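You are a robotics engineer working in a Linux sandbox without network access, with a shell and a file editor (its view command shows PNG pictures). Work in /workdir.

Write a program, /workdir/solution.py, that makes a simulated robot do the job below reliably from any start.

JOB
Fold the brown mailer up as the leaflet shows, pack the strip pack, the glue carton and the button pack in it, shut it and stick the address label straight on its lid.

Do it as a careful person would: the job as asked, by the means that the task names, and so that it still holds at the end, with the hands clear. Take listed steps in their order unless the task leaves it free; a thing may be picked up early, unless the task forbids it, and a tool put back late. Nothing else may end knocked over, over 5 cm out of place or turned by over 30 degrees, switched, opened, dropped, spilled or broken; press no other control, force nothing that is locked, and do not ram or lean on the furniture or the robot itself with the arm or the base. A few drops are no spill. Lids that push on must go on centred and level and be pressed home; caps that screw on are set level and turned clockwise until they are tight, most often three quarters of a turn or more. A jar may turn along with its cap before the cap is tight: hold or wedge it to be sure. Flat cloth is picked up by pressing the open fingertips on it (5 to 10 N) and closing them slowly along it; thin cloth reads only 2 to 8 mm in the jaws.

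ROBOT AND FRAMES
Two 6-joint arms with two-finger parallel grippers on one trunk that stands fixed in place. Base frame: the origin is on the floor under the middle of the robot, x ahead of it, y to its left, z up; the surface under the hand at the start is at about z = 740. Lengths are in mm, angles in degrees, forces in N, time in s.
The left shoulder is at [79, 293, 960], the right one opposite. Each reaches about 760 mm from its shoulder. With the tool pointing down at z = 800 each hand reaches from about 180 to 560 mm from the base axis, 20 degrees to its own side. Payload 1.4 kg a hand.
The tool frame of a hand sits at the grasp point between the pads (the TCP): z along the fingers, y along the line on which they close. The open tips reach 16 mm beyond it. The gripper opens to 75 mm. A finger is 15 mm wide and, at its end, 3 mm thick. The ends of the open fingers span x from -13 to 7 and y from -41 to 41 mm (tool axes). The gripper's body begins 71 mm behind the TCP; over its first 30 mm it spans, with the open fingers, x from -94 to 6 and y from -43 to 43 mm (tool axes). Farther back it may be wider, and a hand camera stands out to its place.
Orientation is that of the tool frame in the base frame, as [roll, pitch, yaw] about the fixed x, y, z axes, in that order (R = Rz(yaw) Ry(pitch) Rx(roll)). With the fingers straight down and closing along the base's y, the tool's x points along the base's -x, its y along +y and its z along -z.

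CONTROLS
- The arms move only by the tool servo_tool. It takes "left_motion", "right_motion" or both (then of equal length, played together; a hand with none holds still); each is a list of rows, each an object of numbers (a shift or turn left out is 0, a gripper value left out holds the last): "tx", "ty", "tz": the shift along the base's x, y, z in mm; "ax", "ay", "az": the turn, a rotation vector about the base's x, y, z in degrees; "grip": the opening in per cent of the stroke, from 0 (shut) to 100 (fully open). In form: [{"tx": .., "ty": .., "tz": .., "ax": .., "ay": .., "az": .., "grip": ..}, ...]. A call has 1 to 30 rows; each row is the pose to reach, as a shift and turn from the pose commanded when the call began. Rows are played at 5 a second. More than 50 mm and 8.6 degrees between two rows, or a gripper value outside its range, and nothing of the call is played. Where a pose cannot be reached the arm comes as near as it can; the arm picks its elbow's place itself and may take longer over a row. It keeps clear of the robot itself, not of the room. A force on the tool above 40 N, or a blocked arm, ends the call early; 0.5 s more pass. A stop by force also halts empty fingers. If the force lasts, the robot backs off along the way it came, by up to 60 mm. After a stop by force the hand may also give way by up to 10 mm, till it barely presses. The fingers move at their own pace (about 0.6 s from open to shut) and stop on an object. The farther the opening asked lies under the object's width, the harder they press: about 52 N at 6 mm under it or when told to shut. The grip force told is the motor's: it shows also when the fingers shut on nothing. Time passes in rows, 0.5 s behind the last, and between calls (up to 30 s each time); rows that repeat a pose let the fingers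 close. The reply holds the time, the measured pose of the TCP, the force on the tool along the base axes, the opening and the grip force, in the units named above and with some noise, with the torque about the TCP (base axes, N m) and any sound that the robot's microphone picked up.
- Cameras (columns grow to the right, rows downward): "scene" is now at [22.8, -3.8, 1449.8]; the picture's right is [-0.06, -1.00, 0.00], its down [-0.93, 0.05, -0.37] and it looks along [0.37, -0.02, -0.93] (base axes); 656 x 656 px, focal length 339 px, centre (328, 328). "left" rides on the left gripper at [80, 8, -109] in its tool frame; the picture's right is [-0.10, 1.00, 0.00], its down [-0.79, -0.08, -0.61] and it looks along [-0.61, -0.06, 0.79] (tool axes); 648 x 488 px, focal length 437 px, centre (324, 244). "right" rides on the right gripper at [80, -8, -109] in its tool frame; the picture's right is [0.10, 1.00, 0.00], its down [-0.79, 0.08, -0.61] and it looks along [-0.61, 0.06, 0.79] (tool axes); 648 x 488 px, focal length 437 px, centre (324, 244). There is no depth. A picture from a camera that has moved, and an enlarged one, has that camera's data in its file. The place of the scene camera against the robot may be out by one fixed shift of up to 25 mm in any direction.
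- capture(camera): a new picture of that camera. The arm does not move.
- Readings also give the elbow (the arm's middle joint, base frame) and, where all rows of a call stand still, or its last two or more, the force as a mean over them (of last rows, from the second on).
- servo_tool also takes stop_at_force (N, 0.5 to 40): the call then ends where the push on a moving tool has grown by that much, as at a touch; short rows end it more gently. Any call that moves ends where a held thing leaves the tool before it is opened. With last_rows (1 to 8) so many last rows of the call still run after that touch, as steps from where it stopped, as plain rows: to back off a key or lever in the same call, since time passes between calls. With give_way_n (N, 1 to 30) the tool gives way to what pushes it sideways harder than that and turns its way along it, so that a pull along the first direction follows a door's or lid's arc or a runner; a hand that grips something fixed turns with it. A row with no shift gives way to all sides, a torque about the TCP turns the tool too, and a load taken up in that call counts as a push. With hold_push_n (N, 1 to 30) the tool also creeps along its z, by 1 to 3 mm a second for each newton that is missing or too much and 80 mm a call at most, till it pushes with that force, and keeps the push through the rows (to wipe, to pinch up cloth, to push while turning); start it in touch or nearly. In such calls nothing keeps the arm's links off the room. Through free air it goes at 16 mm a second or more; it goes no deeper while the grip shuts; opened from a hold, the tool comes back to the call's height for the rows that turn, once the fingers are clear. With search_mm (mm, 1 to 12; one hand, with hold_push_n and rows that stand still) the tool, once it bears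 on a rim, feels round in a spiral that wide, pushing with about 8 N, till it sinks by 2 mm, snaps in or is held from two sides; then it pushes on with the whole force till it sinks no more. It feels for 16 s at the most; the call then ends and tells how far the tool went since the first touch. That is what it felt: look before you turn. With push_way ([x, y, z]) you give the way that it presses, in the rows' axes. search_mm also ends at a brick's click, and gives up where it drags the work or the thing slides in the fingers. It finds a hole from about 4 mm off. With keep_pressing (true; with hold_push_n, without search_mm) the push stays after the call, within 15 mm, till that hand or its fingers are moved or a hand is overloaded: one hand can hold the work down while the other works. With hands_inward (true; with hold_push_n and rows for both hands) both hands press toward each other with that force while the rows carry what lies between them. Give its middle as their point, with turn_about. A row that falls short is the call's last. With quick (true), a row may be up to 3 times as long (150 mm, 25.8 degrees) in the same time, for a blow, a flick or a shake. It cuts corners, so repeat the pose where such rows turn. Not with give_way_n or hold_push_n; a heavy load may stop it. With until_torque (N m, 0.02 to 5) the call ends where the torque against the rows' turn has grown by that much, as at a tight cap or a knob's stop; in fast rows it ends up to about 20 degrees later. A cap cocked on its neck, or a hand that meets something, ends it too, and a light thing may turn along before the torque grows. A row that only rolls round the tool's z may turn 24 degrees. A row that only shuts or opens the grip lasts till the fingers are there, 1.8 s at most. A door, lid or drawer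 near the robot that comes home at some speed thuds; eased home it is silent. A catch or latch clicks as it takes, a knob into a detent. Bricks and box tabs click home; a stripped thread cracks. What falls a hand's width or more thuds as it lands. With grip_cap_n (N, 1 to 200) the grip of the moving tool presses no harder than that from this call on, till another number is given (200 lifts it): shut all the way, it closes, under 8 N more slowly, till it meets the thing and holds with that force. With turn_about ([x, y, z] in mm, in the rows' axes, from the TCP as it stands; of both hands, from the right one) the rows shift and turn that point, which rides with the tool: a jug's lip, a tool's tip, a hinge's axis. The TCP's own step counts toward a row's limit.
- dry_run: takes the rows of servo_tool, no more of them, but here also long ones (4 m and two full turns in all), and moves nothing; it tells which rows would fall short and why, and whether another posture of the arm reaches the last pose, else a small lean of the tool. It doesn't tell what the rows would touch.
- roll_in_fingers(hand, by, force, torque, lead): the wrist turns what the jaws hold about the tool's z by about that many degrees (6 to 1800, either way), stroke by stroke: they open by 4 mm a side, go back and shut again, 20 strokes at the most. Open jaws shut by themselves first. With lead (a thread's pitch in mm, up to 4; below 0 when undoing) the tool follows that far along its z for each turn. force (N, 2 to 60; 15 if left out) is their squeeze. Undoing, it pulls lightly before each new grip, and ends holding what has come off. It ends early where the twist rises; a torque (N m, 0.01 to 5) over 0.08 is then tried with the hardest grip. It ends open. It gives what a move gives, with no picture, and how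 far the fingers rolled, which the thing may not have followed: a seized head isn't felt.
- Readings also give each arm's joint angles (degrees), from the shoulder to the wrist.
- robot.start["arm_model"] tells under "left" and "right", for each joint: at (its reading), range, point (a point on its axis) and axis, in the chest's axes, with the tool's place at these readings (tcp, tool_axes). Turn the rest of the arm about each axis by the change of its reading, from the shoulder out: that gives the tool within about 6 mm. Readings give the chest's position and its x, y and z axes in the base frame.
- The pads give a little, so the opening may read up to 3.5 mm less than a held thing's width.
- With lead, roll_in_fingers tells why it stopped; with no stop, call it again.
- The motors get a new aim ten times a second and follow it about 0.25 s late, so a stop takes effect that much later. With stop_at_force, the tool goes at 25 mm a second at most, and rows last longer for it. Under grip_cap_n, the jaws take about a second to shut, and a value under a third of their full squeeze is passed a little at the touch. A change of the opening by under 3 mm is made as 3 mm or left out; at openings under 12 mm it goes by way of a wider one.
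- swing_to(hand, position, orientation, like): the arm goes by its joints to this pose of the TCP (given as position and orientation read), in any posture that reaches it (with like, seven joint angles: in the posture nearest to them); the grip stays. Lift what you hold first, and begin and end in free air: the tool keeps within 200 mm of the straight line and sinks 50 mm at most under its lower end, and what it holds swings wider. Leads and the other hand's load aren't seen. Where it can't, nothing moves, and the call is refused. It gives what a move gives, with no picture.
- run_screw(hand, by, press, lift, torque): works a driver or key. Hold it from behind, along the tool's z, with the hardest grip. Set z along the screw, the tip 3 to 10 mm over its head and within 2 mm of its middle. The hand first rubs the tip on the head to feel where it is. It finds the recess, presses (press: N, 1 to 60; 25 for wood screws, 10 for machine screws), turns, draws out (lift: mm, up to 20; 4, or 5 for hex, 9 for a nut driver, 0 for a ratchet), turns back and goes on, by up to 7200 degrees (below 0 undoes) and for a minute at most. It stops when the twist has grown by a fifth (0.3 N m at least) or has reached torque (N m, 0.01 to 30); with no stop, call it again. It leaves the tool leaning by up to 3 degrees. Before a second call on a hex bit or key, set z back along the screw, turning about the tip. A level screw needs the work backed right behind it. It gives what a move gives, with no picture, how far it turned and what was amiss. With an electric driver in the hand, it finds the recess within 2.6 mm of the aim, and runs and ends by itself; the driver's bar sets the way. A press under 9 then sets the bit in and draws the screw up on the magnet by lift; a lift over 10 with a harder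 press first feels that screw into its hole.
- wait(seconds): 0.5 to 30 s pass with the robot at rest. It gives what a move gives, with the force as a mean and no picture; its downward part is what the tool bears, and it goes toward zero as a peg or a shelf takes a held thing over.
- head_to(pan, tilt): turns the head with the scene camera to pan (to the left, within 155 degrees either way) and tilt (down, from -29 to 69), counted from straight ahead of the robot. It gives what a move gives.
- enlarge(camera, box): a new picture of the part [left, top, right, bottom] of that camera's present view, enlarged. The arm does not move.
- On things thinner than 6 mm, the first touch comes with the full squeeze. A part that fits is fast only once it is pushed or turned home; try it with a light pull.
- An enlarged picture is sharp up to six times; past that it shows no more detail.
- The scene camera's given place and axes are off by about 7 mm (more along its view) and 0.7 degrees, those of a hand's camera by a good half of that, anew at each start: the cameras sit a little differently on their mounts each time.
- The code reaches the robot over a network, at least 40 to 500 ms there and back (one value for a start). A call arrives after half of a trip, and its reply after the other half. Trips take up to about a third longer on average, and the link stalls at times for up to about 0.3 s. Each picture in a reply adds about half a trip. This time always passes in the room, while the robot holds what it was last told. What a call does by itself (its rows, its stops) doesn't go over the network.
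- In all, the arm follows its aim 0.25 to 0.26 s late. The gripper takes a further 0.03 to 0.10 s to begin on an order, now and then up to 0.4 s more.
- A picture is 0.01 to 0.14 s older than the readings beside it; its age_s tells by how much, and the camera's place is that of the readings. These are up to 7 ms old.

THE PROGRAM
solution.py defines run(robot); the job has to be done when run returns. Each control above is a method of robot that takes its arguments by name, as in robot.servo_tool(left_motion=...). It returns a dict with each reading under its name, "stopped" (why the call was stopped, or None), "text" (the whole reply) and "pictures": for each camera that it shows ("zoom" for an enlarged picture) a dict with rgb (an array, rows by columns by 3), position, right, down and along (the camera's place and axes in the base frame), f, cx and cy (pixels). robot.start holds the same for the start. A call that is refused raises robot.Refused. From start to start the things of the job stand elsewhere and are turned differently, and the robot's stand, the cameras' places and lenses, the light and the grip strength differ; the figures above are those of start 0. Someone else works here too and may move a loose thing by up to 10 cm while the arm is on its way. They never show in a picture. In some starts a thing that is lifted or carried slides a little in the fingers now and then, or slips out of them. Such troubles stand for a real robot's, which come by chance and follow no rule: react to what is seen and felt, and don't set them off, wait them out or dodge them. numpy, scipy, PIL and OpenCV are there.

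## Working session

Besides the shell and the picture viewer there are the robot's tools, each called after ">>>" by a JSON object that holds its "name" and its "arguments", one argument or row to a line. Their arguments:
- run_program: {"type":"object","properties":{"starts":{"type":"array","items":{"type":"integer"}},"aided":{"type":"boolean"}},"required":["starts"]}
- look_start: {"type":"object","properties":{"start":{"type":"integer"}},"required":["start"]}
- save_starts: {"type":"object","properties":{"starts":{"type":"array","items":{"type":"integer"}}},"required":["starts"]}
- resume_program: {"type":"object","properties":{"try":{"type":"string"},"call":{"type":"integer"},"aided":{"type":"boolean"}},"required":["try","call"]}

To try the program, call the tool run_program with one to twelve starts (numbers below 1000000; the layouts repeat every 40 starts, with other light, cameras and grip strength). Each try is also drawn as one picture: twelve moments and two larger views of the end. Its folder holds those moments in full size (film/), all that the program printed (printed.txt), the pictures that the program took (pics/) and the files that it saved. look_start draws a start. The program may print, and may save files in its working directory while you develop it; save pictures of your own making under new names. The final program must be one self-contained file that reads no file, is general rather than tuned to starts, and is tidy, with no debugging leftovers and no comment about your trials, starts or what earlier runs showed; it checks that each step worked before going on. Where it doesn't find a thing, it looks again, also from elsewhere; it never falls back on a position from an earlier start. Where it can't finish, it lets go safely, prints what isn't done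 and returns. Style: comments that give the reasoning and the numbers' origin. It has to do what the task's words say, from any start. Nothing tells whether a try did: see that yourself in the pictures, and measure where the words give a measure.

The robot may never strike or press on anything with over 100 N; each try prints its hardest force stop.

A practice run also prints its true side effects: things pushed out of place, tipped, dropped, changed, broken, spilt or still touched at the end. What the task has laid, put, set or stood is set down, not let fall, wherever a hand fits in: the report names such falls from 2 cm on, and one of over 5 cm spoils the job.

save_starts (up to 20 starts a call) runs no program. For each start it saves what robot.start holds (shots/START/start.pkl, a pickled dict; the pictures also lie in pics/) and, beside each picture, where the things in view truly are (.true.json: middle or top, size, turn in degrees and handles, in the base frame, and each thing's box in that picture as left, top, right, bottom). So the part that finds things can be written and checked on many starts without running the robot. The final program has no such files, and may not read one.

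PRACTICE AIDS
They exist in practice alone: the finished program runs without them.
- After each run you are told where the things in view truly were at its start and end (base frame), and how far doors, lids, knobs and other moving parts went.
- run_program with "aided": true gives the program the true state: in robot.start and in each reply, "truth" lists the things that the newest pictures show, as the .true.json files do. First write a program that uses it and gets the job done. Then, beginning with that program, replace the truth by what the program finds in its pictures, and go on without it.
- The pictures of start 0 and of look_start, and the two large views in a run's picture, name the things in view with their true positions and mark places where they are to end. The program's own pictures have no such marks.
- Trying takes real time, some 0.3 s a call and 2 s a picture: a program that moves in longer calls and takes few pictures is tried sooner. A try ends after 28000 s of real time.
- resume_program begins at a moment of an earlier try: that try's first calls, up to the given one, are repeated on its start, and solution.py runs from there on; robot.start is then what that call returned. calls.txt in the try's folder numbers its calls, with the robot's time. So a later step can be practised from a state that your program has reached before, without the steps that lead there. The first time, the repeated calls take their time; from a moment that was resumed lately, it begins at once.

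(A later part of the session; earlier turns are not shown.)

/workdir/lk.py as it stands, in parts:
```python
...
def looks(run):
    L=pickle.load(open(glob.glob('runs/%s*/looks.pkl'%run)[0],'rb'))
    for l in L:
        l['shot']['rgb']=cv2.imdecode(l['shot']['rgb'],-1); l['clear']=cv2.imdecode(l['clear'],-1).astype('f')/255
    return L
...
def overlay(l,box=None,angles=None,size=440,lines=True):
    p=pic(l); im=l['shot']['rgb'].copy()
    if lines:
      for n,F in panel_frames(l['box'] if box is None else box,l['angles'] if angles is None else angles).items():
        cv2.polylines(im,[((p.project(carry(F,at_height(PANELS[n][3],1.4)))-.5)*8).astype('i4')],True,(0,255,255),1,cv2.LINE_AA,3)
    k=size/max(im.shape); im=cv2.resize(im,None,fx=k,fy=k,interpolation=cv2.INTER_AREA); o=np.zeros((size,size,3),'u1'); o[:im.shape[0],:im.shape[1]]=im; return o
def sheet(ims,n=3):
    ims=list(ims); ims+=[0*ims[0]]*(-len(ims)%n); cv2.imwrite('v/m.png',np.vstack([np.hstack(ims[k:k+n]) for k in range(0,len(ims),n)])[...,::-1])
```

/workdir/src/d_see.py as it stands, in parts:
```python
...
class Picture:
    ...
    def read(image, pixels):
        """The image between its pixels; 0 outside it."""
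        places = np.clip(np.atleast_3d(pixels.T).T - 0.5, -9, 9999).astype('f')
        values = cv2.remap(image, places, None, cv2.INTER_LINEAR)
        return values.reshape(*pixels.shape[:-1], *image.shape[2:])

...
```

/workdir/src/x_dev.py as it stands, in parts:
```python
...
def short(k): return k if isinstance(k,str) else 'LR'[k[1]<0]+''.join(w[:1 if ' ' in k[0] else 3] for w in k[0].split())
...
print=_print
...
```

```bash
cd /workdir; cat src/f_pack.py src/k_job.py
```

```text
# ---------------------------------------------------------------- packing and labelling

PACK_HEIGHT = 16
# Length and width; the place in the box (u, v) and the way the hand's camera faces there.
PACKS = {'strip pack': (125, 36, (27, 13), 90), 'glue carton': (92, 30, (-15, 36), 90),
         'button pack': (56, 42, (-22, -48), 180)}
LID_TOP = 74
LABEL_PLACE = flat(1, -20, 0, LID_TOP)      # as the leaflet has it, beside the print on the lid


def pack_colour(name, rgb):
    """Where a picture, scaled so that the card is 1, 1, 1, has this pack's colour."""
    red, green, blue = np.moveaxis(rgb + 0.05, 2, 0)
    mask = {'strip pack': (blue > 1) & (blue > 1.22 * red) & (blue < 1.75 * red),
            'glue carton': (blue > 1.75 * red) & (blue > 0.55),
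            'button pack': (green > 1.6 * blue) & (red > 0.7)}[name]
    return mask.astype('f')


def over(yaw, tilt, roll):
    """The hand with its fingertips at the origin and its camera toward yaw, tilted about the
    jaws' length and rolled about the line on which they close."""
    return frame(axes=turn((0, 0, yaw)) @ turn((tilt, 0, 0)) @ turn((0, roll, 0))) @ tool((0, 0, 0), (0, 0, -1), (1, 0, 0))


def hovering(grasp):
    """From here the hand's camera sees all of what it is to take."""
    return grasp @ frame((22, 0, -95))


class Packer(Folder):

    stuck = LABEL_PLACE     # where on the mailer the label is

    def spot_pack(self, name, picture, near, reach):
        """Look for a pack in this picture, and note where it lies."""
        outline, z = rectangle(*PACKS[name][:2]), near[2, 3]
        mask = pack_colour(name, picture.rgb / self.cards[picture.camera])
        for _ in range(2):
            # Closing takes away the print on the pack. Some of its sides show too.
            colour = cv2.morphologyEx(picture.from_above(mask, z + PACK_HEIGHT * 0.85), cv2.MORPH_CLOSE, np.ones((3, 3)))
            score = (2 * colour - 1) * picture.from_above(picture.clear, z + PACK_HEIGHT)
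            score[(self.obstacles['leaflet'][0] < 10) | (self.obstacles['feeder'][0] < 30)] = -1
            pose, fit = match(score, [outline], range(0, 180, 3), near, reach, 8)
            z = (BOARD_TOP if on_map(self.obstacles['board'][0], pose[:2, 3]) == 0 else
                 TABLE + CARD * np.all(np.abs(carry(inv(self.box), pose[:3, 3])[:2]) < (FLOOR_U, FLOOR_V)))
        # At least half of the pack must show.
        inside = footprint(pose, outline)
        found = fit > 0.35 and np.mean(score[inside] > 0) > 0.5
        if found:
            self.packs[name] = raised(pose, z - TABLE)
        return found

    def search_pack(self, name):
        for move in (self.step_aside, self.park):
            move(*SIDES)
            if self.spot_pack(name, self.picture(), flat(480, 250, 0, BOARD_TOP), 460):
                return
        raise Failed(f'the {name} is nowhere to be seen')

    def packed(self, name):
        """Whether the pack lies on the box's floor, clear of where wings and tuck flap come down."""
        room = carry(self.box, [(u, v, z) for u, v in rectangle(190, 270) for z in (0, 80)])
        if not self.spot_pack(name, self.picture(around=room), raised(self.box, CARD), 110):
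            return False
        u, v, _ = carry(inv(self.box) @ self.packs[name], at_height(rectangle(*PACKS[name][:2]), 0)).T
        return u.min() > -60 and u.max() < 72 and np.abs(v).max() < 93

    def grasp(self, name):
        """The best way for the left hand to take a pack: the pack's frame turned to the hand's
        camera, its length and width in that frame, and the hand's tilt and roll."""
        arm, size = self.arms[LEFT], PACKS[name][:2]
        options = np.array(list(product(range(0, 360, 90 if size[0] < 60 else 180), range(-16, 17, 8), range(-15, 46, 5))))
        poses = np.array([self.packs[name] @ over(*option) for option in options])
        gap = size[0 if size[0] < 60 else 1] + 19
        spare = np.full(len(options), 25.0)
        for there in (raised(poses, 8), hovering(poses)):
            postures, miss = arm.solve(there)
            room = self.room(LEFT, postures, gap)
            centres, radii = arm.balls(postures, gap)
            others = [(slab_distance(pose, rectangle(*PACKS[other][:2]), PACK_HEIGHT, centres) - radii).min(1) + 15
                      for other, pose in self.packs.items() if other != name]
            spare = np.min([spare, arm.slack(postures, miss), room['plate'] - 18, room['leaflet'], room['feeder'],
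                            room['mailer'] + 15, *others], 0)
        yaw, tilt, roll = options.T
        # An upright hand grips deepest; the jaws have little to spare across a pack's length.
        best = np.argmax(spare - np.abs(tilt) / 2 - np.abs(roll - 18) / 5 - 6 * (yaw % 180 > 0))
        self.expect(spare[best] > -10, f'the {name} is out of reach')
        return (self.packs[name] @ flat(0, 0, yaw[best], 0), size[::-1 if yaw[best] % 180 else 1], tilt[best], roll[best])

    def pick(self, name):
        """Take a pack by its sides and lift it; the arm's load then has its corners."""
        for _ in range(4):
            lying, (length, width), tilt, roll = self.grasp(name)
            gap, believed = min(width + 30, 75), self.packs[name]
            self.travel(LEFT, hovering(lying @ over(0, tilt, roll)), gap)
            self.stay(LEFT, rows=2)
            if not self.spot_pack(name, self.picture(LEFT), believed, 120):
                self.search_pack(name)
            elif norm((self.packs[name] - believed)[:3, 3]) < 25 and abs(sin(yaw_of(inv(believed) @ self.packs[name]))) < 0.25:
                break
        else:
            raise Failed(f'the {name} does not lie where it was seen')
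        found = inv(lying) @ self.packs[name]
        lying = lying @ flat(*found[:2, 3], (yaw_of(found) + 45) % 90 - 45, found[2, 3])
        # The lower fingertip rests on the ground, and the hand sinks as the jaws close.
        grip = lying @ over(0, tilt, roll)
        self.line(LEFT, raised(grip, 40), 16)
        self.line(LEFT, raised(grip, abs(sin(tilt)) * width / 2), 8, force=(0, 0, -2.5)); tell(self,'at pack',LEFT)
        self.squeeze(LEFT, 40, 7); tell(self,'gripped %.1f'%self.gap(LEFT),LEFT)
        self.expect(abs(self.gap(LEFT) - width) < 7, f'the {name} is not between the fingers')
        corners = [(x, y, z) for x, y in rectangle(length, width) for z in (0, PACK_HEIGHT)]
        self.arms[LEFT].load = carry(inv(over(0, 0, roll)), corners)
        self.line(LEFT, raised(grip, 40), 8); tell(self,'lifted %.1f %.0fN'%(self.gap(LEFT),self.reading['left_grasp_force']),LEFT)
        self.line(LEFT, raised(grip, 100) if lying[2, 3] < BOARD_TOP else backed(raised(grip, 40), 50)); tell(self,'lifted %.1f %.0fN'%(self.gap(LEFT),self.reading['left_grasp_force']),LEFT)

    def set_down(self, side, pose, ground):
        """Lower the load at this pose until it or a fingertip touches the ground, and let go."""
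        arm, width = self.arms[side], self.gap(side)
        lowest = carry(pose, [*arm.load, (2, width / 2, TIP), (2, -width / 2, TIP)])[:, 2].min()
        pose = raised(pose, ground - lowest)
        self.travel(side, raised(pose, 100), 0)
        self.line(side, raised(pose, 88), 12)
        self.settle(side); tell(self,'above %.1f'%self.gap(side),side)
        self.expect(self.gap(side) > 10, 'the pack has slipped out of the fingers')
        self.line(side, raised(pose, 20), 12)
        self.line(side, pose, 5, force=(0, 0, -3)); tell(self,'down %.1f'%self.gap(side),side)
        self.expect(self.actual(side)[2, 3] < pose[2, 3] + 28, 'the pack has caught on something')
        self.stay(side, gap=self.gap(side) + 11, force=(0, 0, -2), rows=3)
        arm.load = NOTHING
        self.line(side, raised(pose, 95), 12); tell(self,'off',side)

    def put_in(self, name, tilt, roll):
        """The hand leans away from the upright lid."""
        *_, (u, v), yaw = PACKS[name]
        if not len(self.arms[LEFT].load):
            self.pick(name)
        self.set_down(LEFT, self.box @ frame((u, v, 0)) @ over(yaw, tilt, roll), self.box[2, 3] + CARD)

    def foresee(self, step):
        """Have the mailer's place chosen to suit a later step too; only a rehearsal does this."""

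    def shut_for_label(self, s):
        """The shut mailer has no wall to take it by, so it is shut where the label can go on."""
        self.shut(s)
        self.foresee(Packer.lay_label)

    def whiteness(self, picture):
        """1 on the label and -1 on the dark feeder, with the label's print taken out."""
        size = int(9 * picture.focal / norm(picture.pose[:3, 3] - self.label[:3, 3])) | 1
        blue = cv2.morphologyEx(picture.rgb[..., 2], cv2.MORPH_CLOSE, np.ones((size, size)))
        return np.clip(3 * blue / self.cards[picture.camera][2] - 3.3, -1, 1)

    def spot_label(self, picture, z, near=None, reach=np.inf):
        """The label's pose at this height as the picture shows it, or None."""
        white = self.whiteness(picture)
        score = picture.from_above(white, z) * picture.from_above(picture.clear, z)
        start, fit = match(score, [LABEL], range(-90, 90, 4), near, reach, 8)
        if fit < 0.5:
            return None
        pose = start = raised(start, z - TABLE)
        points, normals = (at_height(part, 0) for part in along_edges(LABEL, 3))
        for reach in (8, 4):
            pixels, across, steep = picture.steps(white, carry(pose, points), normals @ pose[:3, :3].T, reach)

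            def misses(change):
                off = picture.project(carry(start @ flat(*change, 0), points)) - pixels
                return np.r_[np.sum(off * across, 1)[steep > 0.3], change / 5]

            pose = start @ flat(*least_squares(misses, np.zeros(3), loss='cauchy').x, 0)
        return pose

    def take_label(self):
        """Pinch the end that hangs over the feeder's edge, and peel the label off upward."""
        def grip():
            return self.label @ tool((-37, 0, 0), lean(0, 45), OUTWARD)

        for _ in range(4):
            self.travel(RIGHT, raised(backed(grip(), 50), 45), 34)
            self.stay(RIGHT, rows=2)
            seen = self.spot_label(self.picture(RIGHT), FEEDER_TOP, self.label, 120)
            if seen is None:
                self.step_aside(RIGHT)
                self.find_label(self.picture())
                continue
            moved = rows_needed(seen, self.label, 25, 15) > 1
            self.note_label(seen)
            if not moved:
                break
        else:
            raise Failed('the label was not found on its feeder')
        self.line(RIGHT, backed(grip(), 35), 10)
        self.settle(RIGHT); tell(self,'before',RIGHT)
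        self.line(RIGHT, frame((self.pose(RIGHT) - self.actual(RIGHT))[:3, 3]) @ grip(), 6); tell(self,'at label',RIGHT)
        self.squeeze(RIGHT, 200); tell(self,'gripped %.2f'%self.gap(RIGHT),RIGHT)
        # It hangs on along the fingers.
        self.arms[RIGHT].load = at_height(rectangle(62, 20), TIP + 75)
        self.line(RIGHT, raised(grip(), 30), 4)
        self.line(RIGHT, raised(grip(), 110), 12); tell(self,'lifted',RIGHT)

    def lay_label(self):
        """The hanging end touches the lid first and sticks. The held end is lowered about it,
        and the opened fingers are drawn out from under it."""
        place = self.box @ LABEL_PLACE

        def at(a):
            radius = 81 + a / 11
            return place @ tool((43 - radius * cos(a), 0, radius * sin(a)), lean(0, 48), OUTWARD)

        if not len(self.arms[RIGHT].load):
            self.take_label()
        self.travel(RIGHT, raised(at(55), 45), 0)
        self.line(RIGHT, raised(at(55), 25), 8)
        self.settle(RIGHT); tell(self,'above',RIGHT)
        self.line(RIGHT, at(55), 5); tell(self,'touch',RIGHT)
        self.follow(RIGHT, [at(a) for a in span(55, 7, 4)]); tell(self,'low',RIGHT)
        self.stay(RIGHT, gap=12, rows=3)
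        self.arms[RIGHT].load = NOTHING
        self.line(RIGHT, frame(place[:3, :3] @ (-30, 0, 4)) @ at(7), 4); tell(self,'out',RIGHT)
        self.line(RIGHT, raised(self.pose(RIGHT), 40))

    def press_label(self, s, forward):
        """Both fingertips press it on, row by row from the end that stuck first."""
        def at(u, height=0):
            return self.box @ self.stuck @ tool((u, 0, height), lean(0, forward), TO_ROBOT)

        self.travel(s, at(42, 40), 36)
        for u in span(42, -42, 17):
            self.line(s, at(u, 12), 10)
            self.line(s, at(u), 6, force=(0, 0, -6)); tell(self,'pressed',s)
            self.line(s, at(u, 12), 10)
        self.line(s, at(-42, 60))


# ---------------------------------------------------------------- the job

TRIES = 4


class Job(Planner):

    def withdraw(self):
        """After a mishap: let go, and back away along the fingers and upward."""
        for side, arm in self.arms.items():
            if self.pose(side)[2, 3] < TABLE + 250 and rows_needed(self.pose(side), self.parked(side), 60, 30) > 1:
                try:
                    self.stay(side, gap=None if len(arm.load) else max(self.gap(side), 24), rows=3)
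                    self.play(side, arm.solve([raised(backed(self.pose(side), 10 * k), 8 * k) for k in range(1, 7)])[0])
                except Failed as trouble:
                    print('While backing away:', trouble)

    def work(self, what, done, creases, step, *choices):
        """Do a step until the scene camera shows it done."""
        for _ in range(TRIES):
            if done():
                return
            try:
                way = self.bring(ways(step, *choices)); print('==',self.reading['t'],what,way.args[0],self.why)
                way(self)
            except Failed as trouble:
                print(f'{what}: {trouble}'); dev_trouble(self)
                self.withdraw()
            self.park(*SIDES)
            self.look(*creases)
        self.expect(done(), f'{what} did not work')

    def bend(self, name, least, step, *choices):
        self.work(f'Folding {name}', lambda: self.angles.get(name, 0) > least, [name], step, *choices)

    def start(self):
        self.calibrate(self.survey())
        self.picture()
        self.map_obstacles()
        for name in PACKS:
            self.search_pack(name)

    def fold(self):
        twists = [(10, -28), (15, -45)]
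        self.bend('back', 9, Folder.crease_back, SIDES, (15, 22))
        self.bend('front', 12, Folder.crease_front, SIDES, twists[:1], (0, 25))
        self.bend('back', 65, Folder.raise_lid, SIDES, twists, (0, 20), (4, 14))
        self.bend('front', 65, Folder.fold_front, SIDES, [(18, 57), (10, 75)], [72])
        for s, wall in product(SIDES, ('back', 'front')):
            self.bend((wall + ' ear', s), 65, Folder.fold_ear, [s], [wall])
        for s in SIDES:
            self.work('Rolling a side wall', lambda: s in self.locked, [('outer', s), ('top', s), ('inner', s)],
                      Folder.fold_side, [s], [(55, 42)], (8, 20))

    def pack(self):
        for name, (*_, yaw) in PACKS.items():
            roll = self.grasp(name)[3]
            tilts, rolls = ((-12, -17), [np.clip(roll, 0, 30), 15]) if yaw == 90 else ((0, 8), [np.clip(roll, 15, 28), 22])
            self.work(f'Packing the {name}', partial(self.packed, name), [], Packer.put_in, [name], tilts, rolls)

    def close(self):
        for s in SIDES:
            self.bend(('wing', s), 80, Folder.fold_wing, [s])
        self.bend('tuck', 30, Folder.fold_tuck, SIDES)
        self.bend('lid', 85, Packer.shut_for_label, SIDES)

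    def labelled(self):
        """Whether the label is seen on the lid; notes where."""
        lid = carry(self.box, at_height(rectangle(220, 300), LID_TOP))
        seen = self.spot_label(self.picture(around=lid), TABLE + LID_TOP, self.box, 90)
        if seen is not None:
            self.stuck = inv(self.box) @ seen; print('label',self.stuck[:2,3],yaw_of(self.stuck))
        return seen is not None

    def stick_label(self):
        self.work('Laying the label on', self.labelled, [], Packer.lay_label)
        self.bring(ways(Packer.press_label, SIDES, (20, 35)))(self)
        self.park(*SIDES)
```

```bash
cd /workdir; cat src/h_plan.py src/x_dev.py; cat dev/g4.py dev/f1.py; cat lk.py rp.py mk.sh
```

```text
# ---------------------------------------------------------------- choosing where a step is done

def ways(step, *choices):
    """Every way of calling a step with one value from each of the choices."""
    return [partial(lambda values, rig: step(rig, *values), values) for values in product(*choices)]


class Rehearsal(Packer):
    """Goes through a step without the robot and notes, in the mailer's frame, where the hands go."""

    def __init__(self, rig, step):
        self.robot, self.reading = None, rig.reading
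        self.arms = {side: copy(arm) for side, arm in rig.arms.items()}
        self.box, self.angles = np.eye(4), dict(rig.angles)
        self.locked, self.stuck = rig.locked, rig.stuck
        self.hands = {}     # side: (pose, gap, force)
        self.notes = []     # (side, hands, angles)
        step(self)

    def pose(self, side):
        return self.hands[side][0]

    actual = pose

    def follow(self, side, poses, gap=None, force=(0, 0, 0)):
        gaps, forces = np.broadcast_to(gap, len(poses)), np.broadcast_to(force, (len(poses), 3))
        for pose, width, push in zip(poses, gaps, forces):
            self.hands[side] = (pose, self.hands[side][1] if width is None else width, push)
            # Poses near to one that is noted add nothing, unless a stroke ends there.
            near = (15, 4) if pose is poses[-1] else (30, 10)
            if all(rows_needed(pose, hands[side][0], *near) > 1 or norm(push - hands[side][2]) > 6
                   or hands.get(-side) is not self.hands.get(-side) for s, hands, _ in self.notes if s == side):
                self.notes.append((side, dict(self.hands), dict(self.angles)))

    def travel(self, side, goal, gap):
        self.follow(side, [goal], gap)

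    def stay(self, side, gap=None, force=(0, 0, 0), rows=2):
        self.follow(side, [self.pose(side)] * rows, gap, force)

    def park(self, *sides):
        for side in sides:
            self.hands.pop(side, None)

    def foresee(self, step):
        self.park(*SIDES)
        step(self)

    def skip(self, *_, **__):
        pass

    squeeze = look = expect = pick = take_label = skip

    def gap(self, side):
        return self.hands[side][1] if side in self.hands else 36


class Planner(Packer):

    def margins(self, note, places):
        """For each place of the mailer, the millimetres to spare at this moment of a rehearsal."""
        side, hands, angles = note
        margins, true, ordered = {}, {}, {}
        for s, (pose, gap, force) in hands.items():
            arm = self.arms[s]
            q, miss = arm.solve(places @ pose)
            wound = q + arm.wind(q, places[:, :3, :3] @ force)
            true[s], ordered[s] = arm.balls(q, gap), arm.balls(wound, gap, as_read=True)
            if s == side:
                beyond = np.minimum(wound - arm.limits[0], arm.limits[1] - wound).min(1)
                margins['joints'] = np.minimum(arm.slack(q, miss), 3 * beyond + 12)
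        centres, radii = true[side]
        margins.update({name: gap - 10 for name, gap in self.surroundings(centres, radii).items()})
        wrist = (centres[:, -12:] - places[:, None, :3, 3]) @ places[:, :3, :3]
        margins['wrist'] = from_mailer(wrist, radii[-12:], angles)
        # The robot itself refuses commands that come too near its plate or its other arm.
        margins['commanded plate'] = from_plate(*ordered[side]) - 18
        if len(hands) == 2:
            margins['arm'] = between(*true.values()) - 10
            margins['commanded arm'] = between(*ordered.values()) - 28
        return margins

    def spare(self, notes, places, least=-10):
        """The least margin of a whole rehearsal at each place; hopeless places drop out early."""
        spare = np.full(len(places), np.inf)
        for k in np.random.default_rng(0).permutation(len(notes)):
            alive = np.flatnonzero(spare > least)
            if len(alive):
                worst = np.min(list(self.margins(notes[k], places[alive]).values()), 0)
                spare[alive] = np.minimum(spare[alive], worst)
        return spare

    def clearance(self, places):
        """Of the mailer in these places from the things round it."""
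        angles = self.angles if self.angles.get('back', 0) > 45 else {}
        points = np.vstack([carry(pose, at_height(along_edges(PANELS[name][3], 20)[0], 0))
                            for name, pose in panel_frames(np.eye(4), angles).items()])
        points = points @ places[:, :3, :3].transpose(0, 2, 1) + places[:, None, :3, 3]
        return np.min([np.hypot(on_map(distances, points), np.maximum(points[..., 2] - top, 0)).min(1)
                       for distances, top in self.obstacles.values()], 0)

    def within_reach(self):
        """A grid of places round the mailer's, their clearance, and in how many steps over the grid
        the mailer can be slid there without touching anything."""
        x, y = self.box[:2, 3]
        turns = np.arange(-130, 131, 4) - 2
        turns = turns[(np.abs(yaw_of(self.box) + turns) < 36) | (turns * (yaw_of(self.box) + turns) <= 0)]
        xs, ys = (np.arange(-n, n + 1) * step for n, step in ((15, 10), (22, 15)))
        xs, ys = xs[np.abs(x + xs - 385) < 105], ys[np.abs(y + ys) < 270]
        xs, ys = np.union1d(xs, 0), np.union1d(ys, 0)
        places = np.array([[[flat(0, 0, yaw_of(self.box) + a)]] for a in turns]) + np.array(
            [[frame((x + dx, y + dy, 0)) - np.eye(4) for dy in ys] for dx in xs])
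        clear = np.array([self.clearance(layer.reshape(-1, 4, 4)) for layer in places]).reshape(places.shape[:3])
        reached = (turns == 0)[:, None, None] & (xs == 0)[:, None] & (ys == 0)
        free = clear >= min(10, clear[reached][0])
        steps = np.where(reached, 0, np.inf)
        for count in range(1, 60):
            reached = binary_dilation(reached, np.ones((3, 3, 3))) & free
            steps[reached & np.isinf(steps)] = count
        return places, clear, steps

    def choose(self, ways):
        """The way of doing a step and the mailer's place for it: (way, places to pass through)."""
        rehearsals = [Rehearsal(self, way).notes for way in ways]
        here = [self.spare(notes, self.box[None], -np.inf)[0] for notes in rehearsals]
        # The mailer drifts in some steps, so it needs room round it too.
        best = (min(max(here), self.clearance(self.box[None])[0] - 18) + 8, ways[np.argmax(here)], None); self.why=(int(best[0]-8),)
        if best[0] < 11:
            places, clear, steps = self.within_reach()
            sparse = np.zeros(steps.shape, bool)
            sparse[::2, ::2, ::2] = True
            cells = np.argwhere(sparse & np.isfinite(steps) & (np.abs(places[..., 1, 0]) < sin(34)))
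            index = tuple(cells.T)
            # Short ways are better, and so is the middle, where most steps can be done.
            cost = (0.2 * steps[index] + norm(places[index][:, :2, 3] - (400, 0), axis=1) / 40
                    + 10 * np.abs(places[index][:, 1, 0]))
            for way, notes in zip(ways, rehearsals):
                spare = np.minimum(self.spare(notes, places[index], max(best[0], -10)), clear[index] - 18)
                score = np.minimum(spare, 18 + spare / 10) - cost + cost.min()
                if score.max() > best[0]:
                    best = (score.max(), way, cells[score.argmax()]); self.why=(int(max(here)),int(spare[score.argmax()]))
        route = []
        cell = best[2]
        while cell is not None and steps[tuple(cell)] > 0:
            route.insert(0, places[tuple(cell)])
            near = np.argwhere(steps == steps[tuple(cell)] - 1)
            near = near[np.abs(near - cell).max(1) == 1]
            cell = near[np.argmax(np.minimum(clear[tuple(near.T)], 30) - norm(near - np.argwhere(steps == 0), axis=1))]
        return best[1], route

    def bring(self, ways):
        """Choose the way of doing a step, and slide the mailer to where that can be done."""
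        way, route = self.choose(ways)
        notes = Rehearsal(self, way).notes
        enough = min(10, self.spare(notes, route[-1][None], -np.inf)[0] - 8) if route else None
        for _ in range(8 if route else 0):
            # Straight legs of 110 mm and 30 degrees at most, as far along the route as is free.
            least = min(10, *self.clearance(np.array([self.box, *route]))) - 3
            for k, goal in enumerate(route[1:]):
                leg = np.array([blend(self.box, goal, share) for share in np.linspace(0, 1, 8)])
                if rows_needed(self.box, goal, 110, 30) > 1 or self.clearance(leg).min() < least:
                    route = route[k:]
                    break
            else:
                route = route[-1:]
            self.shift(route[0]) or self.drag(route[0])
            self.park(*SIDES)
            self.look(); print('   leg',np.r_[route[0][:2,3],yaw_of(route[0])],np.r_[self.box[:2,3],yaw_of(self.box)])
            if len(route) == 1 and (rows_needed(self.box, route[0], 9, 3) <= 1
                                    or self.spare(notes, self.box[None], -np.inf)[0] > enough):
                break
        return way

    def shift(self, goal):
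        """Slide the mailer by one of its walls, if one stands and a hand can reach it."""
        grips = (ways(Folder.take_front, SIDES, [(55, 36), (45, 15), (30, 0)])
                 + ways(Folder.take_wall, self.locked, [(22, -5), (35, -15)]))
        if self.angles.get('front', 0) < 55 or self.angles.get('lid', 0) > 30:
            return False
        spare = [self.spare(Rehearsal(self, grip).notes, np.array([self.box, goal]), -np.inf).min() for grip in grips]
        if max(spare) < -3:
            return False
        take = grips[np.argmax(spare)]
        take(self)
        side = take.args[0][0]; print('   shift',take.args[0],int(max(spare)))
        grip, self.box = inv(self.box) @ self.pose(side), goal
        self.line(side, goal @ grip, 12)
        self.settle(side)
        self.leave_wall(side)
        return True

    def drag(self, goal, press=10):
        """Slide the mailer under the fingertips of both hands, on the spots that suit best."""
        # The card follows the fingers only after some 8 mm, and then by nine tenths of their way.
        count = rows_needed(self.box, goal, 8, 2.5)
        shares = np.linspace(0, 1.1 + 1 / count, count + 2)
        self.angles['tilt'] = 0
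        way = [blend(self.box, goal, share) for share in shares]
        top = 74 if self.angles.get('lid', 0) > 80 else CARD
        level = [(pose, PANELS[name][3]) for name, pose in panel_frames(np.eye(4), self.angles).items()
                 if abs(pose[2, 2]) > cos(6)]

        def on_card(place, point):
            around = carry(inv(place), point) + at_height(rectangle(24, 24), 0)
            return np.min([slab_distance(*panel, CARD, around) for panel in level], 0).max() < 5

        def fingertip(side, point):
            forward = ramp(point[0], (380, 10), (620, 40))
            return mirrored(side, tool(point * (1, side, 1), lean(5, forward), (-0.3, 1, 0)))

        spots = np.array([(u, s * v, top) for u in (-100, -30, 0, 105, 205) for v in (60, 150, 220) for s in SIDES
                          if on_card(self.box, carry(self.box, (u, s * v, top)))
                          and on_card(goal, carry(way[-1], (u, s * v, top)))])
        worth, balls = {}, {}
        for side, arm in self.arms.items():
            worth[side] = np.full(len(spots), 25.0)
            for place, fingers in ((self.box, self.box), (goal, way[-1])):
                poses = np.array([fingertip(side, point) for point in carry(fingers, spots)])
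                notes = [(side, {side: (inv(place) @ pose, 0, np.array([0, 0, -press]))}, self.angles) for pose in poses]
                centres, radii = balls[side, place is goal] = arm.balls(arm.solve(poses)[0], 0)
                # All of the hand but its fingertips must be clear of the mailer as well.
                worth[side] = np.min([worth[side], [self.spare([note], place[None], -np.inf)[0] for note in notes],
                                      from_mailer(carry(inv(place), centres[:, radii > 5]), radii[radii > 5], self.angles) - 3], 0)
        pairs = np.array(list(product(range(len(spots)), repeat=2)))
        apart = np.min([between(*((balls[side, end][0][picks], radii) for side, picks in zip(SIDES, pairs.T)))
                        for end in (False, True)], 0)
        # Spots far apart steer the turn best.
        score = (np.min([worth[LEFT][pairs[:, 0]], worth[RIGHT][pairs[:, 1]], apart - 45], 0)
                 + np.minimum(norm(spots[pairs[:, 0]] - spots[pairs[:, 1]], axis=1), 300) / 30)
        self.expect(len(spots) and score.max() > 0, 'the hands cannot reach the mailer to slide it')
        paths = [[fingertip(side, carry(place, spot)) for place in way]
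                 for side, spot in zip(SIDES, spots[pairs[score.argmax()]])]; print('   spots',spots[pairs[score.argmax()]].ravel(),int(score.max()))
        for side, path in zip(SIDES, paths):
            self.travel(side, raised(path[0], 45), 0)
            self.line(side, path[0], 8)
            self.stay(side, force=(0, 0, -press))
        # The table's friction is about 0.45.
        forces = [[press * (0.45 * unit((path[-1] - path[0])[:3, 3]) - (0, 0, 1))] for path in paths]
        self.play(SIDES, [self.arms[side].solve(path[1:])[0] for side, path in zip(SIDES, paths)], force=forces)
        self.box = goal
        self.play(SIDES, [self.arms[side].solve([raised(path[-1], z) for z in (0, 10, 20, 35)])[0]
                          for side, path in zip(SIDES, paths)])


# ================= development hooks (not part of the final program)
import pickle, os, re
JOB=[None]
np.set_printoptions(precision=1,suppress=True,linewidth=200)
TN={'front wall':'front','back wall':'back','lid':'lid','tuck flap':'tuck'}
for _s,_n in ((1,'left'),(-1,'right')):
    for _a,_b in (('front ear','front ear'),('back ear','back ear'),('lid wing','wing'),('outer wall','outer'),('wall top','top'),('inner wall','inner')): TN[_n+' '+_a]=(_b,_s)
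def short(k): return k if isinstance(k,str) else 'LR'[k[1]<0]+''.join(w[:1 if ' ' in k[0] else 3] for w in k[0].split())
def truth_state(truth):
    d={t['name'].replace('brown mailer','').strip():t for t in truth or []}; ang={TN[k]:t['now'] for k,t in d.items() if k in TN}
    A=[];B=[]
    if '' in d: A.append((0,0)); B.append(d['']['centre'][:2])
    for k,t in d.items():
        if k in TN and PANELS[TN[k]][0]=='floor': A.append(PANELS[TN[k]][1]); B.append(t['pivot'][:2])
    if len(A)<2: return None,ang,d
    A=np.array(A,float)@[1,1j]; B=np.array(B,float)@[1,1j]; r=np.sum((B-B.mean())*np.conj(A-A.mean())); r/=abs(r); c=B.mean()-r*A.mean()
    return flat(c.real,c.imag,np.degrees(np.angle(r))),ang,d
def tell(job,label='',side=None,off=(2,0,16)):
    if type(job.robot).__name__ in('Fake','NoneType'): return
    M,ang,d=truth_state(job.reading.get('truth')); last=job.__dict__.setdefault('told',{}); s=''
    if side: s=str(job.box[:3,:3].T@(carry(job.actual(side),off)-carry(job.pose(side),off)))
    if job.holder: s+=' F%.0f'%norm(job.reading[job.arms[job.holder[0]].name+'_force'])
    if M is not None:
        p=np.r_[M[:2,3],yaw_of(M),d.get('',{}).get('tilt',0)]
        if np.abs(p-last.get('p',1e3)).max()>1: s+=' box'+str(p); last['p']=p
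    for k,a in ang.items():
        if abs(a-last.get(k,0))>1.5: s+=' %s=%.0f'%(short(k),a); last[k]=a
    TELL.append('%.0f %s %s'%(job.reading['t'],label,s))
STATES={}; BIG={}
def keep(job):
    JOB[0]=job
    if 't' in job.reading:
        st={k:v for k,v in job.__dict__.items() if k not in('robot','reading','overview','obstacles') and not callable(v)}
        big=(job.__dict__.get('overview'),dict(job.obstacles)); key=(id(big[0]),*[id(v) for v in big[1].values()]); BIG.setdefault(key,big)
        STATES[job.reading['t']]=(pickle.dumps(st),BIG[key])
def _play(self,*a,_p=Rig.play,**k):
    "play" in self.__dict__ or keep(self)
    try: return _p(self,*a,**k)
    finally:
        "play" in self.__dict__ or keep(self)
Rig.play=_play
def _send(self,goals,_s=Rig.send,**k):
    od={s:a.ordered for s,a in self.arms.items()}
    try: return _s(self,goals,**k)
    finally:
        note_truth(self)
        if 'left_force' in self.reading: self.devi=[(od[s]-a.joints(self.reading)).round().astype(int).tolist() for s,a in self.arms.items()]+[np.round(self.reading[a.name+'_force']).astype(int).tolist() for a in self.arms.values()]
        for l in self.reading.get('text','').split('\n'):
            if re.search('sound|heard|click|thud|left the tool',l): TELL.append('  !! %s %s'%(self.reading['t'],l[:70]))
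Rig.send=_send
def back(robot,run,t=None,cls=None):
    import glob
    S=pickle.load(open(glob.glob('/workdir/runs/%s*/states.pkl'%run)[0],'rb')); t=robot.start['t'] if type(robot).__name__!='Fake' else t or max(S)
    k=max(x for x in S if x<t+.2); assert t-k<2.5,(k,t)
    cls=cls or Job; job=cls.__new__(cls); job.__dict__.update(pickle.loads(S[k][0])); job.overview,job.obstacles=S[k][1][0],dict(S[k][1][1]); job.robot=robot; job.reading=robot.start; job.told={}; JOB[0]=job; return job
import sys as _sys
for _c in [v for v in list(globals().values()) if isinstance(v,type) and v.__module__==__name__]:
    _c.__module__='sol'
_m=type(_sys)('sol'); _m.__dict__.update(globals()); _sys.modules['sol']=_m
def run(robot):
    import traceback
    try: trial(robot)
    except Exception as e:
        print('FAILED',repr(e),[f.lineno for f in traceback.extract_tb(e.__traceback__)][1:])
        if 'stopped' in repr(e): print(JOB[0].reading['stopped'],[l for l in JOB[0].reading['text'].split('\n') if not re.match(r'(left|right)_(pos|ori|ft|el|gr|fin)|chest|head|t:',l)])
    if JOB[0]: keep(JOB[0])
    pickle.dump(STATES,open('states.pkl','wb')); pickle.dump(LOOKS,open('looks.pkl','wb')); open('tell.txt','w').write('\n'.join(TELL)); print('cpu %.0f'%time.process_time())
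def thing(job,name):
    for t in job.reading.get('truth') or []:
        if t['name']==name: return t
def told(job,name):
    t=thing(job,name); print('   ',name,t and (t['centre'],t['size'],t['yaw'],t.get('tilt'),t.get('foot_top_z')))
def zoom(job,point,half=45):
    if type(job.robot).__name__ in('Fake','NoneType'): return
    p=job.__dict__.get('scene') or job.robot.capture(camera='scene')['pictures']['scene']; job.scene={k:v for k,v in p.items() if k!='rgb'}
    c=np.array([p['right'],p['down'],p['along']])@(np.array(point)-p['position']); u,v=c[:2]/c[2]*p['f']+[p['cx'],p['cy']]
    job.reading=dict(job.reading,truth=job.robot.enlarge(camera='scene',box=[int(u-half),int(v-half),int(u+half),int(v+half)]).get('truth'))
LOOKS=[]; TELL=[]
def note_truth(job):
    M,ang,d=truth_state(job.reading.get('truth')); T=job.__dict__.setdefault('true',dict(M=None,angles={},when={}))
    T['angles'].update(ang); T['when'].update({k:job.reading['t'] for k in ang})
    if M is None and '' in d:
        N=flat(*d['']['centre'][:2],d['']['yaw']+90)
        if T['M'] is None or rows_needed(T['M'],N,2.5,1.2)>1: M=N
    if M is not None: T['M']=M; T['tilt']=d.get('',{}).get('tilt',0)
def dev_trouble(job): print('   ',job.reading['t'],(job.reading.get('stopped') or '')[:75],job.__dict__.get('devi'),[l[:150] for l in job.reading.get('text','').split('\n') if 'short' in l][:1])
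def _print(*a,_p=print,**k):
    TELL.append(' '.join(map(str,a))); str(a[0]).startswith(('   ','==')) or _p(*a,**k)
print=_print
def aided_look(job,*creases):
    if type(job.robot).__name__=='Fake': return
    pts=np.vstack([carry(F,at_height(PANELS[n][3],0)) for n,F in panel_frames(job.box,job.angles).items()])
    pts=np.vstack([pts+(dx,dy,0) for dx in(-45,45) for dy in(-45,45)])
    got=[]; en=job.robot.enlarge
    class R:
        def enlarge(s,**k): got.append(en(**k)); return got[0]
    rb,job.robot=job.robot,R(); p=job.picture(around=pts); job.robot=rb
    job.reading=dict(job.reading,truth=got[0]['truth']); note_truth(job); M,ang=job.true['M'],job.true['angles']
    if not hasattr(job,'offset'): job.offset=job.box@inv(M)
    before=(job.box,dict(job.angles)); miss=[short(k) for k in creases if k not in ang]
    if M is not None: job.box=job.offset@M
    job.angles.update(ang); job.angles['tilt']=job.true['tilt']; shot=got[0]['pictures']['zoom']
    LOOKS.append(dict(t=job.reading['t'],creases=creases,before=before,box=job.box,angles=dict(job.angles),when=dict(job.true['when']),pose=p.pose,clear=cv2.imencode('.png',(255*p.clear).astype('u1'))[1],
        shot=dict(shot,rgb=cv2.imencode('.png',shot['rgb'])[1]),card=job.cards[None],tilt=job.true['tilt']))
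    print('   %.0f'%job.reading['t'],np.r_[job.box[:2,3],yaw_of(job.box)],' '.join('%s=%.0f'%(short(k),a) for k,a in ang.items() if abs(a-before[1].get(k,0))>3 or k in creases),'MISSING %s'%miss if miss or M is None else '')
def trial(robot):
    job=back(robot,'079_start36')
    job.pack(); job.close(); job.stick_label()
Eyes.look=aided_look
TRIES=2

Eyes.look=aided_look
def trial(robot):
    job=Job(robot); job.start(); job.look(); job.fold(); job.close()
exec(open('/workdir/rp.py').read())
import glob
def looks(run):
    L=pickle.load(open(glob.glob('runs/%s*/looks.pkl'%run)[0],'rb'))
    for l in L:
        l['shot']['rgb']=cv2.imdecode(l['shot']['rgb'],-1); l['clear']=cv2.imdecode(l['clear'],-1).astype('f')/255
    return L
def pic(l):
    p=Picture(l['shot']); p.pose=l['pose']; p.clear=l['clear']; return p
def overlay(l,box=None,angles=None,size=440,lines=True):
    p=pic(l); im=l['shot']['rgb'].copy()
    if lines:
      for n,F in panel_frames(l['box'] if box is None else box,l['angles'] if angles is None else angles).items():
        cv2.polylines(im,[((p.project(carry(F,at_height(PANELS[n][3],1.4)))-.5)*8).astype('i4')],True,(0,255,255),1,cv2.LINE_AA,3)
    k=size/max(im.shape); im=cv2.resize(im,None,fx=k,fy=k,interpolation=cv2.INTER_AREA); o=np.zeros((size,size,3),'u1'); o[:im.shape[0],:im.shape[1]]=im; return o
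def sheet(ims,n=3):
    ims=list(ims); ims+=[0*ims[0]]*(-len(ims)%n); cv2.imwrite('v/m.png',np.vstack([np.hstack(ims[k:k+n]) for k in range(0,len(ims),n)])[...,::-1])
__name__='x'; import sys; exec(open('/workdir/pipe.py').read())
def at(run,t):
    J=back(Fake(),run,t); J.actual=J.pose; J.gap=lambda s:3; J.look=lambda *a:None; return J
cd /workdir; cat src/[a-w]_*.py src/x_dev.py dev/$1.py > solution.py
```

```bash
cd /workdir; cat pipe.py; ls runs/*/looks.pkl; cat > t15.py <<'E'
exec(open('/workdir/lk.py').read())
for r in ['071_start1','071_start10','071_start36','072_start36','073_start10','073_start26','073_start36','074_start36','075_start36','076_start36','077_start36','078_start36','079_start36','080_start36']:
    try: L=looks(r+'/'[:0])
    except Exception as e: _sys.stdout.write(r+' none\n'); continue
    _sys.stdout.write('%s %d %s\n'%(r,len(L),' | '.join(','.join(short(c) for c in l['creases']) for l in L)))
E
python3 t15.py
```

```text
__name__='x'; exec(open('/workdir/plan.py').read())
W=pickle.load(open('worlds.pkl','rb'))
def world(k,cls=None):
    w=W[k]; J=(cls or Planner)(Fake()); J.box=w['box']; J.board=w["board"]; J.label=w["label"]; J.packs={n:pickle.load(open("packs.pkl","rb"))[k][n.split()[0]] for n in PACKS}
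    J.keep_clear('board',footprint(w['board'],BOARD),766); J.keep_clear('feeder',footprint(w['label']@frame((33,0,0)),FEEDER)|footprint(w['label'],LABEL),815)
    J.keep_clear('leaflet',(GRID[...,0]>w['foot'])&(abs(GRID[...,1]-w['ly'][1]+205)<205)|(GRID[...,0]>900),1140); return J
if sys.argv[0]=='pipe.py':
  for k in map(int,sys.argv[2:]):
    J=world(k); out=[]; t=time.time()
    for name,step,*ch in PLAN[slice(*map(int,sys.argv[1].split(':')))] :
        L=ways(step,*ch); way,route=J.choose(L); v=list(product(*ch))[L.index(way)]
        if route: J.box=route[-1]
        out.append('%s%s %s%s'%(name[:7],'LR'[v[0]<0],J.why[-1],'@%d,%d,%d'%(*J.box[:2,3],yaw_of(J.box)) if route else ''))
        R=Rehearsal(J,way)
        if J.why[-1]<0: out[-1]+=str({k:v for k,v in why(J,R.notes,J.box).items() if v<0})
        J.angles=R.angles
    print(k,'%.0fs'%(time.time()-t),' | '.join(out),flush=True)
runs/069_start1/looks.pkl
runs/069_start10/looks.pkl
runs/069_start36/looks.pkl
runs/070_start36/looks.pkl
runs/071_start1/looks.pkl
runs/071_start10/looks.pkl
runs/071_start36/looks.pkl
runs/072_start36/looks.pkl
runs/073_start10/looks.pkl
runs/073_start26/looks.pkl
runs/073_start36/looks.pkl
runs/074_start36/looks.pkl
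runs/075_start36/looks.pkl
runs/076_start36/looks.pkl
runs/077_start36/looks.pkl
runs/078_start36/looks.pkl
runs/079_start36/looks.pkl
runs/080_start36/looks.pkl
071_start1 34  |  | back | back | front | front | back |  |  |  |  | front | front | Lbe | Lfe |  | Rbe | Rbe |  |  | Rbe | Rfe | front |  | back | Ltop,Linn | Lout,Ltop,Linn | Lout,Ltop,Linn | Ltop,Linn | Lout,Ltop,Linn | Lout,Ltop,Linn | Ltop,Linn | Lout,Ltop,Linn | Lout,Ltop,Linn
071_start10 34  |  | back | back | front | front | back |  |  |  |  | front | front | Lbe | Lfe |  | Rbe | Rbe |  |  | Rbe | Rfe | front |  | back | Ltop,Linn | Lout,Ltop,Linn | Lout,Ltop,Linn | Ltop,Linn | Lout,Ltop,Linn | Lout,Ltop,Linn | Ltop,Linn | Lout,Ltop,Linn | Lout,Ltop,Linn
071_start36 10  | back | back |  | front | back |  | front | front | front
072_start36 0 
073_start10 7  |  | back | back |  | back | back
073_start26 6  |  | back | back | back | back
073_start36 28  |  | back | back |  | front | back |  | front | Lbe |  |  | Lfe |  | Lfe | Rbe | Rfe | back |  |  |  |  |  | Lout,Ltop,Linn | Lout,Ltop,Linn | Lout,Ltop,Linn | Lout,Ltop,Linn | Lout,Ltop,Linn
074_start36 0 
075_start36 0 
076_start36 17  | Lout,Ltop,Linn |  |  | Lout,Ltop,Linn |  | Lout,Ltop,Linn |  | Lout,Ltop,Linn | Lout,Ltop,Linn |  |  | Rout,Rtop,Rinn | Rout,Rtop,Rinn | Rout,Rtop,Rinn | Rout,Rtop,Rinn | Rout,Rtop,Rinn
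077_start36 13  | Lout,Ltop,Linn |  | Lout,Ltop,Linn | Lout,Ltop,Linn |  | Lout,Ltop,Linn | Lout,Ltop,Linn |  | Rout,Rtop,Rinn | Rout,Rtop,Rinn | Rout,Rtop,Rinn | Rout,Rtop,Rinn
078_start36 13  |  |  | Rout,Rtop,Rinn | Rout,Rtop,Rinn |  |  | Rout,Rtop,Rinn |  | Rout,Rtop,Rinn | Rout,Rtop,Rinn | Rout,Rtop,Rinn | Rout,Rtop,Rinn
079_start36 7  |  |  |  | Rout,Rtop,Rinn | Rout,Rtop,Rinn | 
080_start36 24  |  |  |  |  |  | Lwin |  | Rwin | tuck |  |  | tuck |  |  |  |  |  |  |  |  | lid |  | lid
```

```bash
cd /workdir; sed -i "s#glob.glob('runs/%s\*/looks.pkl'%run)\[0\]#'runs/%s/looks.pkl'%run#" lk.py; cat > t16.py <<'E'
exec(open('/workdir/lk.py').read())
L=looks('073_start36'); M=looks('080_start36'); N=looks('078_start36'); O=looks('071_start1'); P=looks('071_start10')
print(len(O),len(P))
sheet([overlay(l,lines=False,size=500) for l in (L[2],L[4],L[5],L[7],L[15],N[2],M[4],M[8],M[21])])
E
python3 t16.py
```

```text
18 34
```

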